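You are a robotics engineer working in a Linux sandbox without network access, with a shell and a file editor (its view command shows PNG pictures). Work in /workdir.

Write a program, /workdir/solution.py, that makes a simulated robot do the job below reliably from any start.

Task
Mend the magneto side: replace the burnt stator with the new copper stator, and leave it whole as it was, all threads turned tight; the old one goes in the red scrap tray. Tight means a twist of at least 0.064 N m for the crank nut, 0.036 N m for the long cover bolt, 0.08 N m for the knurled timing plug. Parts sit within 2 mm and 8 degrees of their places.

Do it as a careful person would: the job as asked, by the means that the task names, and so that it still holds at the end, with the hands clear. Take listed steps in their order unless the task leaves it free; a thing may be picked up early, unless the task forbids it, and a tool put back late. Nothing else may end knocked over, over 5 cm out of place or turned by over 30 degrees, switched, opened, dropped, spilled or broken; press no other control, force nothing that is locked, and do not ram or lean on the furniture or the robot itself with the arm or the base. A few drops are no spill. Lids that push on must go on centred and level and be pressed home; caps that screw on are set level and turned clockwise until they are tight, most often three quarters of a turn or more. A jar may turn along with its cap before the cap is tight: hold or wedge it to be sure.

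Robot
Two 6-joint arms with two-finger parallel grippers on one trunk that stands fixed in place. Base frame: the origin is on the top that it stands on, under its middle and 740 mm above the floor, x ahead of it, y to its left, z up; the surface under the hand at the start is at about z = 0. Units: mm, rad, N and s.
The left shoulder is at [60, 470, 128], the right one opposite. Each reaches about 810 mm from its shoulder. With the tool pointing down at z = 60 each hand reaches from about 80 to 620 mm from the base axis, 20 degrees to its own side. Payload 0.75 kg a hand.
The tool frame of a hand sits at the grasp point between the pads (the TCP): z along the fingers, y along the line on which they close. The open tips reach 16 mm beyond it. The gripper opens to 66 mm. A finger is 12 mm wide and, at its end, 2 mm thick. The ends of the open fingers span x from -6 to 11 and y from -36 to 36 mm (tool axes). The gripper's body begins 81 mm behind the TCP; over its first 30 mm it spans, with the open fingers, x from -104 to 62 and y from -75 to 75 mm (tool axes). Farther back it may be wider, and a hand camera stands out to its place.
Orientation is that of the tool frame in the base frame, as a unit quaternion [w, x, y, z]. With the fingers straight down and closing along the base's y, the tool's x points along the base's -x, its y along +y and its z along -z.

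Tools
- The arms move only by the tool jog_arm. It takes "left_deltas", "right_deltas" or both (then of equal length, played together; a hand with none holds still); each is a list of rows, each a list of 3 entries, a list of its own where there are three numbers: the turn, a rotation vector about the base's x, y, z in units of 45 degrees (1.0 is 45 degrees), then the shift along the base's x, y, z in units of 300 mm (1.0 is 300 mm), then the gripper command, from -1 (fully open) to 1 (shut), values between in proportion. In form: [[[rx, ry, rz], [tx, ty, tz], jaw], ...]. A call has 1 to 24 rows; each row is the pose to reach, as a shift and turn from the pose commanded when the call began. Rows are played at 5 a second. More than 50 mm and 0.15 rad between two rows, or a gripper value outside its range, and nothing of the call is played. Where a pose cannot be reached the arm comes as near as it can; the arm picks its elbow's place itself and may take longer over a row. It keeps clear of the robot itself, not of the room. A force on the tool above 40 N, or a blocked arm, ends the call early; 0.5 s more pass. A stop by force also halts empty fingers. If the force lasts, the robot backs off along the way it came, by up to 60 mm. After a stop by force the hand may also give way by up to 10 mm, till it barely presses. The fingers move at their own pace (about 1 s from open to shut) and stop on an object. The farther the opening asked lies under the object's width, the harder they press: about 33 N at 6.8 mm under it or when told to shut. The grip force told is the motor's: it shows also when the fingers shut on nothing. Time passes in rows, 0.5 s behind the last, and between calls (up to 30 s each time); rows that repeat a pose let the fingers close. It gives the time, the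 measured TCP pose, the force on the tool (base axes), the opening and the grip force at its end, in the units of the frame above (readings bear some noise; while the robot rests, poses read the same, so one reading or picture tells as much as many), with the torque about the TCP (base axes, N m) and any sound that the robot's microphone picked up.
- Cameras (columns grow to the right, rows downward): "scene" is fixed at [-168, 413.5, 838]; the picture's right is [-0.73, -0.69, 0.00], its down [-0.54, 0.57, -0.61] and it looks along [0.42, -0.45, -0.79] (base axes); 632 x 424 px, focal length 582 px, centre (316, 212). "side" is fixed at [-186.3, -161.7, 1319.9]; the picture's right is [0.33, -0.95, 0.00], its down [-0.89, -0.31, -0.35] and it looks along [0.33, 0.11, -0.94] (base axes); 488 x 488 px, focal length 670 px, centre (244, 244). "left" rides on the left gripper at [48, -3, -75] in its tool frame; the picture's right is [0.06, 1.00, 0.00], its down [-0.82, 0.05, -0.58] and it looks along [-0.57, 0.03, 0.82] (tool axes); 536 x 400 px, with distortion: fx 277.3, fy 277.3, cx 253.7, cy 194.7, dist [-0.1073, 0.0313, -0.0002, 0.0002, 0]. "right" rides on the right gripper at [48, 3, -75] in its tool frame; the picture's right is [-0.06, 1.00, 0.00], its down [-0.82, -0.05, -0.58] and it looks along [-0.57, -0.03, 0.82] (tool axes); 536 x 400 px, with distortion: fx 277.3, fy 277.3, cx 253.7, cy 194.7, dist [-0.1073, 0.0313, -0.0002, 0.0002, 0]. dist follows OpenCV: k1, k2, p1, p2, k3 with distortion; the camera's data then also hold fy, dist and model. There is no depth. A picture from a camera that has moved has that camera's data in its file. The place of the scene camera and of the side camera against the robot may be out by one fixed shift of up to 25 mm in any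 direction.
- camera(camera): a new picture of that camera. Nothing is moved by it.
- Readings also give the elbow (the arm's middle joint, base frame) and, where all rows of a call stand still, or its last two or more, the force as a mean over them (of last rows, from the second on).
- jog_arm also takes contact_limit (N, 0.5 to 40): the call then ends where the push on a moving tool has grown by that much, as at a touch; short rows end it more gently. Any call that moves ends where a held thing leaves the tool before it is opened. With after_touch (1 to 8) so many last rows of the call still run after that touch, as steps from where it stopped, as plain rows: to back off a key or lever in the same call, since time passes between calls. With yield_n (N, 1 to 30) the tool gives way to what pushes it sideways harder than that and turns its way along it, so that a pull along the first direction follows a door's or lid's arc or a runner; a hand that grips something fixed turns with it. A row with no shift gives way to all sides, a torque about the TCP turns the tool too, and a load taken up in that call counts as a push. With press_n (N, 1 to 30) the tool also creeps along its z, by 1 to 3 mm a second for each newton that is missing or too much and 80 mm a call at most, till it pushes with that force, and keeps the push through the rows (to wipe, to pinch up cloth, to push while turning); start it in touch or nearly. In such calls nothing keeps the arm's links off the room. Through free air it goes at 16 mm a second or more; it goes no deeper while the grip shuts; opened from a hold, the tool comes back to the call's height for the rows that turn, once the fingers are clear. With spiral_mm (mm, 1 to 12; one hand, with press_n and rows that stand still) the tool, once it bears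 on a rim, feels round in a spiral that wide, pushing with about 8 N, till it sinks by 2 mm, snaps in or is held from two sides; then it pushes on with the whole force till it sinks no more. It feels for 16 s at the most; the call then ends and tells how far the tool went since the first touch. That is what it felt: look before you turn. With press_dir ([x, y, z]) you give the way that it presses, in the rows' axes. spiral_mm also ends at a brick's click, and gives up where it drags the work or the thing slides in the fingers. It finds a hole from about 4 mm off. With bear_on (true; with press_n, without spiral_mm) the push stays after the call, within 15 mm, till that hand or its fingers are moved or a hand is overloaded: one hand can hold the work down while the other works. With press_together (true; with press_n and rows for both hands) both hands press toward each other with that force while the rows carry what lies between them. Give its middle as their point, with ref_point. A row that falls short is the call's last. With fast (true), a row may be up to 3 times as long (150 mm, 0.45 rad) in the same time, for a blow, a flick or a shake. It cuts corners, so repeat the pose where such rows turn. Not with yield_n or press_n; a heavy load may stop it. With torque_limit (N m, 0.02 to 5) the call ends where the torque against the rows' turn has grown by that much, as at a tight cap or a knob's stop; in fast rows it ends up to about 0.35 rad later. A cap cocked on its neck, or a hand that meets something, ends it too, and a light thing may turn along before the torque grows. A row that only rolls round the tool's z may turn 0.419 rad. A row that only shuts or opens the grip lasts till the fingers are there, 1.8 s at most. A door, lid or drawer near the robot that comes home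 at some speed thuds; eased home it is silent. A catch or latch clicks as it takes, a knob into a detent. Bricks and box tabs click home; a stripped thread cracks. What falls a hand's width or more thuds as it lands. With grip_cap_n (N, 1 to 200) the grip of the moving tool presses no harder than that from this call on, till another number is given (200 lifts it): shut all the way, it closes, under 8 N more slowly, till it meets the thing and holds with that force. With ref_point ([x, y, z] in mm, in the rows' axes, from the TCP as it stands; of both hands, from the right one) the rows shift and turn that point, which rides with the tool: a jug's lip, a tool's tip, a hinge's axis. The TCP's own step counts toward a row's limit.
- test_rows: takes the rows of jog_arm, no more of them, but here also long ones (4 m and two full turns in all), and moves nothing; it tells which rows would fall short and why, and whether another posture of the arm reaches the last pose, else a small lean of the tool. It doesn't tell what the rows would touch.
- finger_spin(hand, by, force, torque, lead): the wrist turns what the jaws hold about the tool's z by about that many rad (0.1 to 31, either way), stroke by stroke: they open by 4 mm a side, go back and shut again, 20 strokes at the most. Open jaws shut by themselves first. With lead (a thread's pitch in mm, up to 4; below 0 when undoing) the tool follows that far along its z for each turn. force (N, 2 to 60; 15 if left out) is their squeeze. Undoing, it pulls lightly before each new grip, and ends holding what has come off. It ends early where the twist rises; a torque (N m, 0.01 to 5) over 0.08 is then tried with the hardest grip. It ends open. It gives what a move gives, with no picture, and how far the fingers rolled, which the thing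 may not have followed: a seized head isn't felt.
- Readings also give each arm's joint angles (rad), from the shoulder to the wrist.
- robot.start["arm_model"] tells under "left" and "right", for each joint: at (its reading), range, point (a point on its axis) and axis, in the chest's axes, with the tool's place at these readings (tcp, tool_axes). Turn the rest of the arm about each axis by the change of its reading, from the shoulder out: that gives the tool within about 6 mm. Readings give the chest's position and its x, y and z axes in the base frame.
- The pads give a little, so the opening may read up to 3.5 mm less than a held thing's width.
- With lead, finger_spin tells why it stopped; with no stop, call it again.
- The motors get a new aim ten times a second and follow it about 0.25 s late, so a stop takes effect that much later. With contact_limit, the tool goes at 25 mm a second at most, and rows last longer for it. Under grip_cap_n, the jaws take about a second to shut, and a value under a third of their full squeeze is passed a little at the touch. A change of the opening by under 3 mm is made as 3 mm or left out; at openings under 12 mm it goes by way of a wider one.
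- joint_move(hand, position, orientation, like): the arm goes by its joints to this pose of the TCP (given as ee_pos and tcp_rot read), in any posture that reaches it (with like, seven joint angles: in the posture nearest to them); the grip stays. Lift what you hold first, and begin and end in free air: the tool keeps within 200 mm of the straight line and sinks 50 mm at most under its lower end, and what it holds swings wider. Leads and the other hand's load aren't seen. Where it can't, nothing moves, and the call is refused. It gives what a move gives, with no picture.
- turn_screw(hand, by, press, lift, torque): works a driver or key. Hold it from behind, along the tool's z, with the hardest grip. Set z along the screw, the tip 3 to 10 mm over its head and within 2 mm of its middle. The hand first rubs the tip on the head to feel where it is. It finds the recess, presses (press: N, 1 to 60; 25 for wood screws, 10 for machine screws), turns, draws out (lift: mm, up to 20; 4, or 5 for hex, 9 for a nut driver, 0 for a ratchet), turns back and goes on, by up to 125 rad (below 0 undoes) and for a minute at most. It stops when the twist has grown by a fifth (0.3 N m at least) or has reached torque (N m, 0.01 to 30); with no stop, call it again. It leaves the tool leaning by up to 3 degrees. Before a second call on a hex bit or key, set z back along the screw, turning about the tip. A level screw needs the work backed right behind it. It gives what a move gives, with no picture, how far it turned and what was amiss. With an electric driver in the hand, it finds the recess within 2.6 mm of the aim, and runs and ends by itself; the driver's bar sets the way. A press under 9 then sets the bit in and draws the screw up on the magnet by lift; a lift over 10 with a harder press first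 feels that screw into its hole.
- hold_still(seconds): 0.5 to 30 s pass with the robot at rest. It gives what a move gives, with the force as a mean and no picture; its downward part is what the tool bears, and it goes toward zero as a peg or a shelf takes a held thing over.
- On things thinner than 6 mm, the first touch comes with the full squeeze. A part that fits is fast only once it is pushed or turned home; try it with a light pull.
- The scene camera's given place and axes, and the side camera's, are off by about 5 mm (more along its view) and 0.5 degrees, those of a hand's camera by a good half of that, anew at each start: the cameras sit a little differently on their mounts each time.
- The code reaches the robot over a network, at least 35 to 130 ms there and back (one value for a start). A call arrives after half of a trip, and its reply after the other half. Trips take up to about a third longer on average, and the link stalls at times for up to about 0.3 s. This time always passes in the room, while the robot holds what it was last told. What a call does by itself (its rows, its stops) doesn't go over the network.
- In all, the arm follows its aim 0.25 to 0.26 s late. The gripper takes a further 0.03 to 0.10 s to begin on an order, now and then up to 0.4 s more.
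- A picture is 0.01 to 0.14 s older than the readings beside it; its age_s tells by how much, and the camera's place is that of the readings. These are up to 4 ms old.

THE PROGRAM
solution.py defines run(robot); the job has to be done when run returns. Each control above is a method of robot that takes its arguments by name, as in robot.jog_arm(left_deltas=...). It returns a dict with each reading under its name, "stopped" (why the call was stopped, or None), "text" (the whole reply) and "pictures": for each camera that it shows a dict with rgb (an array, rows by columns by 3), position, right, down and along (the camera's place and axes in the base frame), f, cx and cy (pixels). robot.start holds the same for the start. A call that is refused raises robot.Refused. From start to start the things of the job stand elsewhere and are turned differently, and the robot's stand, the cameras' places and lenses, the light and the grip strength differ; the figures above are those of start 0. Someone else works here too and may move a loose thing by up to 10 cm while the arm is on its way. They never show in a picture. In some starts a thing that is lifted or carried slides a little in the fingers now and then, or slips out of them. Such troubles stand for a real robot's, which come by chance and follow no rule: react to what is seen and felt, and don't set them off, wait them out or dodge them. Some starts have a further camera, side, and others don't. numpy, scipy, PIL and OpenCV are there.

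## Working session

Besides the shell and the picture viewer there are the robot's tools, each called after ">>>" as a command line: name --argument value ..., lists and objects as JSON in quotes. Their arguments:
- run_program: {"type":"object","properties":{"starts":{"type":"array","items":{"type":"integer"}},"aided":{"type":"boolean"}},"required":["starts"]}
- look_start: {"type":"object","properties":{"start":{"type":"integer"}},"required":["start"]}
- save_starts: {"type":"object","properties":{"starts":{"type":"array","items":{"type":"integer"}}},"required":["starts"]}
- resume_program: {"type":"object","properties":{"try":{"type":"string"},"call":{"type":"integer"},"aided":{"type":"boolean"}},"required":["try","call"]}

Start 0 reads:
clock: 0.0
left_ee_pos: [298.8, 189.4, 288.7]
left_tcp_rot: [-0.004, 0.001, 1.0, 0.005]
left_force: [-0.8, -0.4, 0.3]
left_moment: [0.02, -0.01, 0.01]
left_grip_width: 65.9
left_grip_force: 0.1
left_joint angles: [0.866, 0.063, 0.0, 1.292, 0.0, 1.801, 0.862]
left_elbow: [111.0, 410.1, 424.0]
right_ee_pos: [278.9, -73.7, 287.6]
right_tcp_rot: [-0.004, -0.003, 1.0, -0.007]
right_force: [0.1, -0.4, -0.5]
right_moment: [0.05, -0.03, 0.02]
right_grip_width: 65.9
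right_grip_force: 0.1
right_joint angles: [1.066, 0.419, 0.0, 0.78, 0.002, 1.96, 1.059]
right_elbow: [145.0, -315.8, 378.1]
chest position: [0.1, 0.1, 128.1]
chest axes: [[1.0, 0.0004, 0.0], [-0.0004, 1.0, 0.0], [0.0, 0.0, 1.0]]
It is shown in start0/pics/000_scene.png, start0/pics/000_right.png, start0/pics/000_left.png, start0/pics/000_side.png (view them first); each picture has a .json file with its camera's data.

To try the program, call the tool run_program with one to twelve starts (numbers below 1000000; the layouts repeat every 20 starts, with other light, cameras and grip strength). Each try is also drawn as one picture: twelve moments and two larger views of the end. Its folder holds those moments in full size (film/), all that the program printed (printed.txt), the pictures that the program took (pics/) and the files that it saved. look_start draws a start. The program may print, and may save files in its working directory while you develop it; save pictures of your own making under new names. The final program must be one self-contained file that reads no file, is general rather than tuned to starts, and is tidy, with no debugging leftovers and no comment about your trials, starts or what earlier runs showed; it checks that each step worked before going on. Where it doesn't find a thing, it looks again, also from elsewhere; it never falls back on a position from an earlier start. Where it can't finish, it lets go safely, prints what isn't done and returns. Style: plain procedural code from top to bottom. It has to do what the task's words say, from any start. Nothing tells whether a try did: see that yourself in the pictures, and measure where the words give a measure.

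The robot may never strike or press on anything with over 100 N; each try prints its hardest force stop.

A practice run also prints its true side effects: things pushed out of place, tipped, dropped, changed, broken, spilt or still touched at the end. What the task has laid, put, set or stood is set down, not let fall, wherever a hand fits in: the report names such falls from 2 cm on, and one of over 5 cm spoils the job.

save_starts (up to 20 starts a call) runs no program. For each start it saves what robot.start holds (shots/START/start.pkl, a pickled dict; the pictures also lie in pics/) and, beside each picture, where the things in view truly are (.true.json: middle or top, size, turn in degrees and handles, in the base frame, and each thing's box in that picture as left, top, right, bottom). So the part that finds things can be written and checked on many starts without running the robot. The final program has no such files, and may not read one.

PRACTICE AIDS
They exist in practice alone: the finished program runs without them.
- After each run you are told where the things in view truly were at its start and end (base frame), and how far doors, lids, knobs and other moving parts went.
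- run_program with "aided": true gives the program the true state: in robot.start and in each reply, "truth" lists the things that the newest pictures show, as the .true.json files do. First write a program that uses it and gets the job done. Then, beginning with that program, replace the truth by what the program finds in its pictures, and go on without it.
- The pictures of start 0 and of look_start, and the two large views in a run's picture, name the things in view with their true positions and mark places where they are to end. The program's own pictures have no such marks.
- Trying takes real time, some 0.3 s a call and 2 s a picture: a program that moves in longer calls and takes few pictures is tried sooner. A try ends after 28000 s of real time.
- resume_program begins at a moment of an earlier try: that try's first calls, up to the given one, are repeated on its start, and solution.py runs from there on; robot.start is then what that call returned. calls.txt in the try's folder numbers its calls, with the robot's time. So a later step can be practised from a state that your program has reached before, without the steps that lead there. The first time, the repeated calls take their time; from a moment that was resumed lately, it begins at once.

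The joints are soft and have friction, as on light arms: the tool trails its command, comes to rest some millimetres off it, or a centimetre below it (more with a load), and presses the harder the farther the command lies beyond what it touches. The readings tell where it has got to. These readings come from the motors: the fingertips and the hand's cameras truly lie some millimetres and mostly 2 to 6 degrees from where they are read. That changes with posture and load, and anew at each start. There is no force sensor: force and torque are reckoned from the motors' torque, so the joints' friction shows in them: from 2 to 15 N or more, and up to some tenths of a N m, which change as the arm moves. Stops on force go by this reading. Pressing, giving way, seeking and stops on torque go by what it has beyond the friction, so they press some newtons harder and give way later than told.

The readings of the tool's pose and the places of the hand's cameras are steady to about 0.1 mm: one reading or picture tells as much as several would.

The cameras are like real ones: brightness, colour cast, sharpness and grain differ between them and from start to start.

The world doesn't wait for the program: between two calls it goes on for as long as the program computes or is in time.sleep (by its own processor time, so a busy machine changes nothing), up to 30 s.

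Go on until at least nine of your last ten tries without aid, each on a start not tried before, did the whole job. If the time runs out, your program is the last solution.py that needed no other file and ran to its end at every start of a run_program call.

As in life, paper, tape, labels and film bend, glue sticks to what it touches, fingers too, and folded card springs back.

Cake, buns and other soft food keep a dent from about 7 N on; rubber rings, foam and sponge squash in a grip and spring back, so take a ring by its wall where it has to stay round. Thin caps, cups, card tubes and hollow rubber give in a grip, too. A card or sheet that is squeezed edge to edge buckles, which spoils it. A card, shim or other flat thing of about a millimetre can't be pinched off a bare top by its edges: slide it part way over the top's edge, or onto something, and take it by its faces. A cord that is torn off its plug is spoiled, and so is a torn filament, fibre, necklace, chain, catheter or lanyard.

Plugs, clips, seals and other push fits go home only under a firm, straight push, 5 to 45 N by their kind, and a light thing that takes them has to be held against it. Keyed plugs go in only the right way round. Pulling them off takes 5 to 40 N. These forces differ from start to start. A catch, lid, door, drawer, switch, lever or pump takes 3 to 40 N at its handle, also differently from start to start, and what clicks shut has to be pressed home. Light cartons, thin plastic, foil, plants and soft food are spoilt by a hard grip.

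```bash
cd /workdir; ls -laR . | head -50; cat start0/pics/*.json; nproc; python3 -V; pip list 2>/dev/null
```

```text
.:
total 16
drwxr-xr-x  4 agent agent 4096 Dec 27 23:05 .
drwxr-xr-x 22 root  root  4096 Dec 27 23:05 ..
drwxr-xr-x  2 agent agent 4096 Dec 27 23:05 pics
drwxr-xr-x  3 agent agent 4096 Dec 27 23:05 start0

./pics:
total 8
drwxr-xr-x 2 agent agent 4096 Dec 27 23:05 .
drwxr-xr-x 4 agent agent 4096 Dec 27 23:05 ..

./start0:
total 12
drwxr-xr-x 3 agent agent 4096 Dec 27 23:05 .
drwxr-xr-x 4 agent agent 4096 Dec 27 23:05 ..
drwxr-xr-x 2 agent agent 4096 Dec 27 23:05 pics

./start0/pics:
total 1388
drwxr-xr-x 2 agent agent   4096 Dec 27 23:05 .
drwxr-xr-x 3 agent agent   4096 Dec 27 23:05 ..
-rw-r--r-- 1 agent agent    273 Jan  1  1970 000_left.json
-rw-r--r-- 1 agent agent 278193 Jan  1  1970 000_left.png
-rw-r--r-- 1 agent agent    275 Jan  1  1970 000_right.json
-rw-r--r-- 1 agent agent 340830 Jan  1  1970 000_right.png
-rw-r--r-- 1 agent agent    196 Jan  1  1970 000_scene.json
-rw-r--r-- 1 agent agent 372997 Jan  1  1970 000_scene.png
-rw-r--r-- 1 agent agent    198 Jan  1  1970 000_side.json
-rw-r--r-- 1 agent agent 396556 Jan  1  1970 000_side.png
{"position": [251.4, 186.4, 364.6], "right": [-0.0573, 0.9983, 0.0101], "down": [0.8219, 0.0414, 0.568], "along": [0.5667, 0.0409, -0.8229], "f": 277.3, "cx": 253.7, "cy": 194.7, "fy": 277.3, "dist": [-0.1073, 0.0313, -0.0002, 0.0002, 0], "model": "radial", "age_s": 0.041}{"position": [231.4, -70.3, 362.9], "right": [0.0532, 0.9985, -0.0152], "down": [0.822, -0.0352, 0.5685], "along": [0.5671, -0.0427, -0.8225], "f": 277.3, "cx": 253.7, "cy": 194.7, "fy": 277.3, "dist": [-0.1073, 0.0313, -0.0002, 0.0002, 0], "model": "radial", "age_s": 0.029}{"position": [-168.0, 413.5, 838.0], "right": [-0.7276, -0.686, 0.0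], "down": [-0.5411, 0.5739, -0.6147], "along": [0.4217, -0.4472, -0.7888], "f": 582.5, "cx": 316.0, "cy": 212.0, "age_s": 0.049}{"position": [-186.3, -161.7, 1319.9], "right": [0.3255, -0.9455, 0.0], "down": [-0.8864, -0.3052, -0.3482], "along": [0.3292, 0.1133, -0.9374], "f": 670.4, "cx": 244.0, "cy": 244.0, "age_s": 0.035}2
Python 3.13.15
```

View /workdir/start0/pics/000_scene.png

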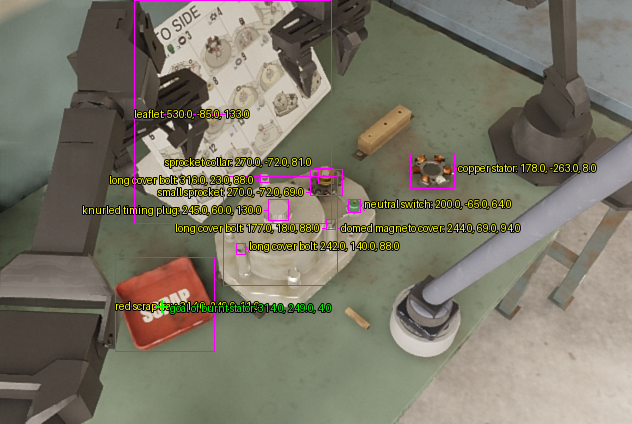

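View /workdir/start0/pics/000_right.png

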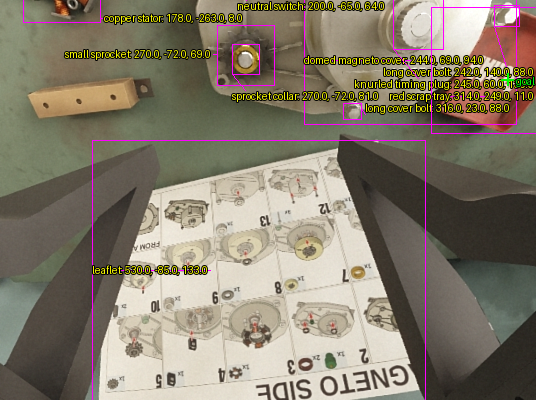

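View /workdir/start0/pics/000_left.png

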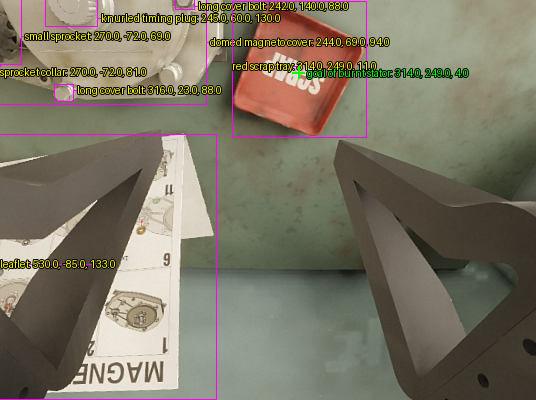

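View /workdir/start0/pics/000_side.png

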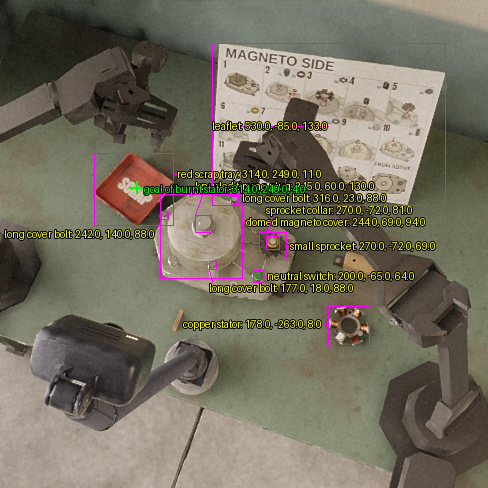

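>>> save_starts --starts '[0,1,2,3,4,5,6,7,8,9,10,11,12,13,14,15,16,17,18,19]'

```text
shots/0: start.pkl, pics/000_scene.true.json, pics/000_right.true.json, pics/000_left.true.json, pics/000_side.true.json
shots/1: start.pkl, pics/000_scene.true.json, pics/000_right.true.json, pics/000_left.true.json, pics/000_side.true.json
shots/2: start.pkl, pics/000_scene.true.json, pics/000_right.true.json, pics/000_left.true.json, pics/000_side.true.json
shots/3: start.pkl, pics/000_scene.true.json, pics/000_right.true.json, pics/000_left.true.json, pics/000_side.true.json
shots/4: start.pkl, pics/000_scene.true.json, pics/000_right.true.json, pics/000_left.true.json, pics/000_side.true.json
shots/5: start.pkl, pics/000_scene.true.json, pics/000_right.true.json, pics/000_left.true.json, pics/000_side.true.json
shots/6: start.pkl, pics/000_scene.true.json, pics/000_right.true.json, pics/000_left.true.json, pics/000_side.true.json
shots/7: start.pkl, pics/000_scene.true.json, pics/000_right.true.json, pics/000_left.true.json, pics/000_side.true.json
shots/8: start.pkl, pics/000_scene.true.json, pics/000_right.true.json, pics/000_left.true.json, pics/000_side.true.json
shots/9: start.pkl, pics/000_scene.true.json, pics/000_right.true.json, pics/000_left.true.json, pics/000_side.true.json
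shots/10: start.pkl, pics/000_scene.true.json, pics/000_right.true.json, pics/000_left.true.json, pics/000_side.true.json
shots/11: start.pkl, pics/000_scene.true.json, pics/000_right.true.json, pics/000_left.true.json, pics/000_side.true.json
shots/12: start.pkl, pics/000_scene.true.json, pics/000_right.true.json, pics/000_left.true.json, pics/000_side.true.json
shots/13: start.pkl, pics/000_scene.true.json, pics/000_right.true.json, pics/000_left.true.json, pics/000_side.true.json
shots/14: start.pkl, pics/000_scene.true.json, pics/000_right.true.json, pics/000_left.true.json, pics/000_side.true.json
shots/15: start.pkl, pics/000_scene.true.json, pics/000_right.true.json, pics/000_left.true.json, pics/000_side.true.json
shots/16: start.pkl, pics/000_scene.true.json, pics/000_right.true.json, pics/000_left.true.json, pics/000_side.true.json
shots/17: start.pkl, pics/000_scene.true.json, pics/000_right.true.json, pics/000_left.true.json, pics/000_side.true.json
shots/18: start.pkl, pics/000_scene.true.json, pics/000_right.true.json, pics/000_left.true.json, pics/000_side.true.json
shots/19: start.pkl, pics/000_scene.true.json, pics/000_right.true.json, pics/000_left.true.json, pics/000_side.true.json
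```

```bash
cd /workdir; ls -R . | head -60; python3 -c "
import numpy, scipy, PIL, cv2; print(numpy.__version__, scipy.__version__, PIL.__version__, cv2.__version__)"; free -g
```

```text
.:
pics
shots
start0

./pics:

./shots:
0
1
10
11
12
13
14
15
16
17
18
19
2
3
4
5
6
7
8
9

./shots/0:
pics
start.pkl

./shots/0/pics:
000_left.json
000_left.png
000_left.true.json
000_right.json
000_right.png
000_right.true.json
000_scene.json
000_scene.png
000_scene.true.json
000_side.json
000_side.png
000_side.true.json

./shots/1:
pics
start.pkl

./shots/1/pics:
000_left.json
000_left.png
000_left.true.json
000_right.json
000_right.png
000_right.true.json
000_scene.json
000_scene.png
2.3.5 1.16.1 12.3.0 4.12.0
               total        used        free      shared  buff/cache   available
Mem:               3           0           3           0           0           3
Swap:              0           0           0
```

```bash
cd /workdir; cat shots/0/pics/000_scene.true.json; echo; cat shots/0/pics/000_side.true.json; echo; python3 -c "
import pickle
d=pickle.load(open('shots/0/start.pkl','rb'))
for k,v in d.items():
    if k=='pictures':
        for c,p in v.items(): print(c,{a:(b if a!='rgb' else b.shape) for a,b in p.items()})
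    else: print(k,repr(v))
"
```

```text
{"time_s": 0.0, "things": [{"name": "small sprocket", "centre": [270.0, -72.0, 69.0], "size": [54.0, 54.0, 14.0], "yaw": -90.0, "tilt": 0, "foot_top_z": [62.0, 77.0], "box": [310, 169, 342, 195]}, {"name": "domed magneto cover", "centre": [244.0, 69.0, 94.0], "size": [160.0, 158.0, 68.0], "yaw": -90.0, "tilt": 0, "foot_top_z": [60.0, 128.0], "box": [223, 176, 337, 285]}, {"name": "neutral switch", "centre": [200.0, -65.0, 64.0], "size": [20.0, 20.0, 28.0], "yaw": -90.0, "tilt": 0, "foot_top_z": [50.0, 78.0], "box": [348, 199, 360, 212]}, {"name": "copper stator", "centre": [178.0, -263.0, 8.0], "size": [79.0, 79.0, 15.0], "yaw": -18.0, "tilt": 0, "foot_top_z": [0.0, 15.0], "box": [410, 153, 454, 188]}, {"name": "sprocket collar", "centre": [270.0, -72.0, 81.0], "size": [25.0, 25.0, 9.0], "yaw": -90.0, "tilt": 0, "foot_top_z": [77.0, 86.0], "box": [318, 168, 333, 183]}, {"name": "long cover bolt", "centre": [316.0, 23.0, 88.0], "size": [14.0, 14.0, 73.0], "yaw": -90.0, "tilt": 0, "foot_top_z": [51.0, 124.0], "box": [260, 173, 269, 182]}, {"name": "long cover bolt", "centre": [242.0, 140.0, 88.0], "size": [14.0, 14.0, 73.0], "yaw": -90.0, "tilt": 0, "foot_top_z": [51.0, 124.0], "box": [236, 243, 245, 254]}, {"name": "long cover bolt", "centre": [177.0, 18.0, 88.0], "size": [14.0, 14.0, 73.0], "yaw": -90.0, "tilt": 0, "foot_top_z": [51.0, 124.0], "box": [326, 219, 335, 229]}, {"name": "knurled timing plug", "centre": [245.0, 60.0, 130.0], "size": [30.0, 30.0, 18.0], "yaw": -90.0, "tilt": 0, "foot_top_z": [121.0, 139.0], "box": [268, 199, 288, 220]}, {"name": "mag scrap", "top": [314.0, 249.0, 4.0], "size": [111.0, 111.0], "yaw": -108.0}, {"name": "red scrap tray", "centre": [314.0, 249.0, 11.0], "size": [125.0, 125.0, 22.0], "yaw":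 -108.0, "tilt": 0, "foot_top_z": [0.0, 22.0], "box": [115, 257, 214, 351]}, {"name": "leaflet", "centre": [530.0, -85.0, 133.0], "size": [420.0, 193.0, 265.0], "yaw": -80.0, "tilt": 0, "foot_top_z": [0.0, 265.0], "box": [134, 0, 331, 223]}]}
{"time_s": 0.0, "things": [{"name": "small sprocket", "centre": [270.0, -72.0, 69.0], "size": [54.0, 54.0, 14.0], "yaw": -90.0, "tilt": 0, "foot_top_z": [62.0, 77.0], "box": [259, 232, 286, 259]}, {"name": "domed magneto cover", "centre": [244.0, 69.0, 94.0], "size": [160.0, 158.0, 68.0], "yaw": -90.0, "tilt": 0, "foot_top_z": [60.0, 128.0], "box": [160, 194, 242, 278]}, {"name": "neutral switch", "centre": [200.0, -65.0, 64.0], "size": [20.0, 20.0, 28.0], "yaw": -90.0, "tilt": 0, "foot_top_z": [50.0, 78.0], "box": [253, 270, 263, 282]}, {"name": "copper stator", "centre": [178.0, -263.0, 8.0], "size": [79.0, 79.0, 15.0], "yaw": -18.0, "tilt": 0, "foot_top_z": [0.0, 15.0], "box": [328, 306, 369, 347]}, {"name": "sprocket collar", "centre": [270.0, -72.0, 81.0], "size": [25.0, 25.0, 9.0], "yaw": -90.0, "tilt": 0, "foot_top_z": [77.0, 86.0], "box": [266, 236, 279, 249]}, {"name": "long cover bolt", "centre": [316.0, 23.0, 88.0], "size": [14.0, 14.0, 73.0], "yaw": -90.0, "tilt": 0, "foot_top_z": [51.0, 124.0], "box": [231, 196, 238, 204]}, {"name": "long cover bolt", "centre": [242.0, 140.0, 88.0], "size": [14.0, 14.0, 73.0], "yaw": -90.0, "tilt": 0, "foot_top_z": [51.0, 124.0], "box": [161, 211, 168, 219]}, {"name": "long cover bolt", "centre": [177.0, 18.0, 88.0], "size": [14.0, 14.0, 73.0], "yaw": -90.0, "tilt": 0, "foot_top_z": [51.0, 124.0], "box": [209, 261, 216, 269]}, {"name": "knurled timing plug", "centre": [245.0, 60.0, 130.0], "size": [30.0, 30.0, 18.0], "yaw": -90.0, "tilt": 0, "foot_top_z": [121.0, 139.0], "box": [195, 215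, 211, 232]}, {"name": "mag scrap", "top": [314.0, 249.0, 4.0], "size": [111.0, 111.0], "yaw": -108.0}, {"name": "red scrap tray", "centre": [314.0, 249.0, 11.0], "size": [125.0, 125.0, 22.0], "yaw": -108.0, "tilt": 0, "foot_top_z": [0.0, 22.0], "box": [94, 153, 173, 225]}, {"name": "leaflet", "centre": [530.0, -85.0, 133.0], "size": [420.0, 193.0, 265.0], "yaw": -80.0, "tilt": 0, "foot_top_z": [0.0, 265.0], "box": [212, 43, 445, 205]}]}
stopped None
text 'clock: 0.0\nleft_ee_pos: [298.8, 189.4, 288.7]\nleft_tcp_rot: [-0.004, 0.001, 1.0, 0.005]\nleft_force: [-0.8, -0.4, 0.3]\nleft_moment: [0.02, -0.01, 0.01]\nleft_grip_width: 65.9\nleft_grip_force: 0.1\nleft_joint angles: [0.866, 0.063, 0.0, 1.292, 0.0, 1.801, 0.862]\nleft_elbow: [111.0, 410.1, 424.0]\nright_ee_pos: [278.9, -73.7, 287.6]\nright_tcp_rot: [-0.004, -0.003, 1.0, -0.007]\nright_force: [0.1, -0.4, -0.5]\nright_moment: [0.05, -0.03, 0.02]\nright_grip_width: 65.9\nright_grip_force: 0.1\nright_joint angles: [1.066, 0.419, 0.0, 0.78, 0.002, 1.96, 1.059]\nright_elbow: [145.0, -315.8, 378.1]\nchest position: [0.1, 0.1, 128.1]\nchest axes: [[1.0, 0.0004, 0.0], [-0.0004, 1.0, 0.0], [0.0, 0.0, 1.0]]'
clock 0.0
left_ee_pos [298.8, 189.4, 288.7]
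left_tcp_rot [-0.004, 0.001, 1.0, 0.005]
left_force [-0.8, -0.4, 0.3]
left_moment [0.02, -0.01, 0.01]
left_grip_width 65.9
left_grip_force 0.1
left_joint angles [0.866, 0.063, 0.0, 1.292, 0.0, 1.801, 0.862]
left_elbow [111.0, 410.1, 424.0]
right_ee_pos [278.9, -73.7, 287.6]
right_tcp_rot [-0.004, -0.003, 1.0, -0.007]
right_force [0.1, -0.4, -0.5]
right_moment [0.05, -0.03, 0.02]
right_grip_width 65.9
right_grip_force 0.1
right_joint angles [1.066, 0.419, 0.0, 0.78, 0.002, 1.96, 1.059]
right_elbow [145.0, -315.8, 378.1]
chest position [0.1, 0.1, 128.1]
chest axes [[1.0, 0.0004, 0.0], [-0.0004, 1.0, 0.0], [0.0, 0.0, 1.0]]
scene {'position': array([-168. ,  413.5,  838. ]), 'right': array([-0.7276, -0.686 ,  0.    ]), 'down': array([-0.5411,  0.5739, -0.6147]), 'along': array([ 0.4217, -0.4472, -0.7888]), 'f': 582.5, 'cx': 316.0, 'cy': 212.0, 'age_s': 0.049, 'rgb': (424, 632, 3)}
right {'position': array([231.4, -70.3, 362.9]), 'right': array([ 0.0532,  0.9985, -0.0152]), 'down': array([ 0.822 , -0.0352,  0.5685]), 'along': array([ 0.5671, -0.0427, -0.8225]), 'f': 277.3, 'cx': 253.7, 'cy': 194.7, 'fy': 277.3, 'dist': array([-0.1073,  0.0313, -0.0002,  0.0002,  0.    ]), 'model': 'radial', 'age_s': 0.029, 'rgb': (400, 536, 3)}
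left {'position': array([251.4, 186.4, 364.6]), 'right': array([-0.0573,  0.9983,  0.0101]), 'down': array([0.8219, 0.0414, 0.568 ]), 'along': array([ 0.5667,  0.0409, -0.8229]), 'f': 277.3, 'cx': 253.7, 'cy': 194.7, 'fy': 277.3, 'dist': array([-0.1073,  0.0313, -0.0002,  0.0002,  0.    ]), 'model': 'radial', 'age_s': 0.041, 'rgb': (400, 536, 3)}
side {'position': array([-186.3, -161.7, 1319.9]), 'right': array([ 0.3255, -0.9455,  0.    ]), 'down': array([-0.8864, -0.3052, -0.3482]), 'along': array([ 0.3292,  0.1133, -0.9374]), 'f': 670.4, 'cx': 244.0, 'cy': 244.0, 'age_s': 0.035, 'rgb': (488, 488, 3)}
arm_model {'left': {'at': [0.86603, 0.06266, 0.00017, 1.29119, 0.0, 1.80153, 0.86272], 'range': [[-3.05433, 3.05433], [-1.81514, 1.22173], [0.0, 0.0], [0.03491, 3.10669], [-3.05433, 3.05433], [-1.8326, 2.19911], [-3.05433, 3.05433]], 'point': [[60.0, 470.0, -48.0], [60.0, 470.0, 0.0], [60.0, 470.0, 0.0], [110.7, 410.4, 295.7], [237.2, 261.6, 338.8], [300.5, 187.2, 360.3], [299.5, 188.3, 255.6]], 'axis': [[0.0, 0.0, -1.0], [0.7618, 0.6478, 0.0], [0.0, 0.0, 0.0], [0.7618, 0.6478, 0.0], [-0.6326, 0.744, -0.2152], [0.7618, 0.6478, 0.0001], [0.0089, -0.0106, 0.9999]], 'slides': [False, False, False, False, False, False, False], 'tcp': [298.7, 189.3, 160.6], 'tool_axes': [[-1.0, 0.0025, 0.0082], [0.0026, 0.9999, 0.0106], [-0.0081, 0.0106, -0.9999]]}, 'right': {'at': [1.06552, 0.4187, 0.0, 0.77964, 0.00105, 1.95966, 1.05907], 'range': [[-3.05433, 3.05433], [-1.81514, 1.22173], [0.0, 0.0], [0.03491, 3.10669], [-3.05433, 3.05433], [-1.8326, 2.19911], [-3.05433, 3.05433]], 'point': [[60.0, -470.0, -48.0], [60.0, -470.0, 0.0], [60.0, -470.0, 0.0], [145.4, -315.7, 249.9], [235.5, -152.6, 322.7], [280.6, -71.1, 359.1], [279.7, -72.6, 254.3]], 'axis': [[0.0, 0.0, 1.0], [-0.8751, 0.484,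 0.0], [0.0, 0.0, 0.0], [-0.8751, 0.484, 0.0], [0.4508, 0.8151, 0.3639], [-0.8752, 0.4837, 0.0009], [-0.0088, -0.014, -0.9999]], 'slides': [False, False, False, False, False, False, False], 'tcp': [278.9, -73.9, 159.4], 'tool_axes': [[-0.9999, -0.0061, 0.0081], [-0.0062, 0.9999, -0.0139], [-0.008, -0.014, -0.9999]]}}
```

```bash
cd /workdir; python3 -c "
import cv2, numpy as np
ims=[cv2.imread(f'shots/{i}/pics/000_scene.png') for i in range(20)]
print([i.shape for i in ims])
for k in range(2):
    sub=[cv2.resize(i,(632,424)) for i in ims[k*9:k*9+9]]
    m=np.vstack([np.hstack(sub[r*3:r*3+3]) for r in range(3)])
    cv2.imwrite(f'/tmp/m{k}.png',m)
"
```

```text
[(424, 632, 3), (424, 632, 3), (424, 632, 3), (424, 632, 3), (424, 632, 3), (424, 632, 3), (424, 632, 3), (424, 632, 3), (424, 632, 3), (424, 632, 3), (424, 632, 3), (424, 632, 3), (424, 632, 3), (424, 632, 3), (424, 632, 3), (424, 632, 3), (424, 632, 3), (424, 632, 3), (424, 632, 3), (424, 632, 3)]
```

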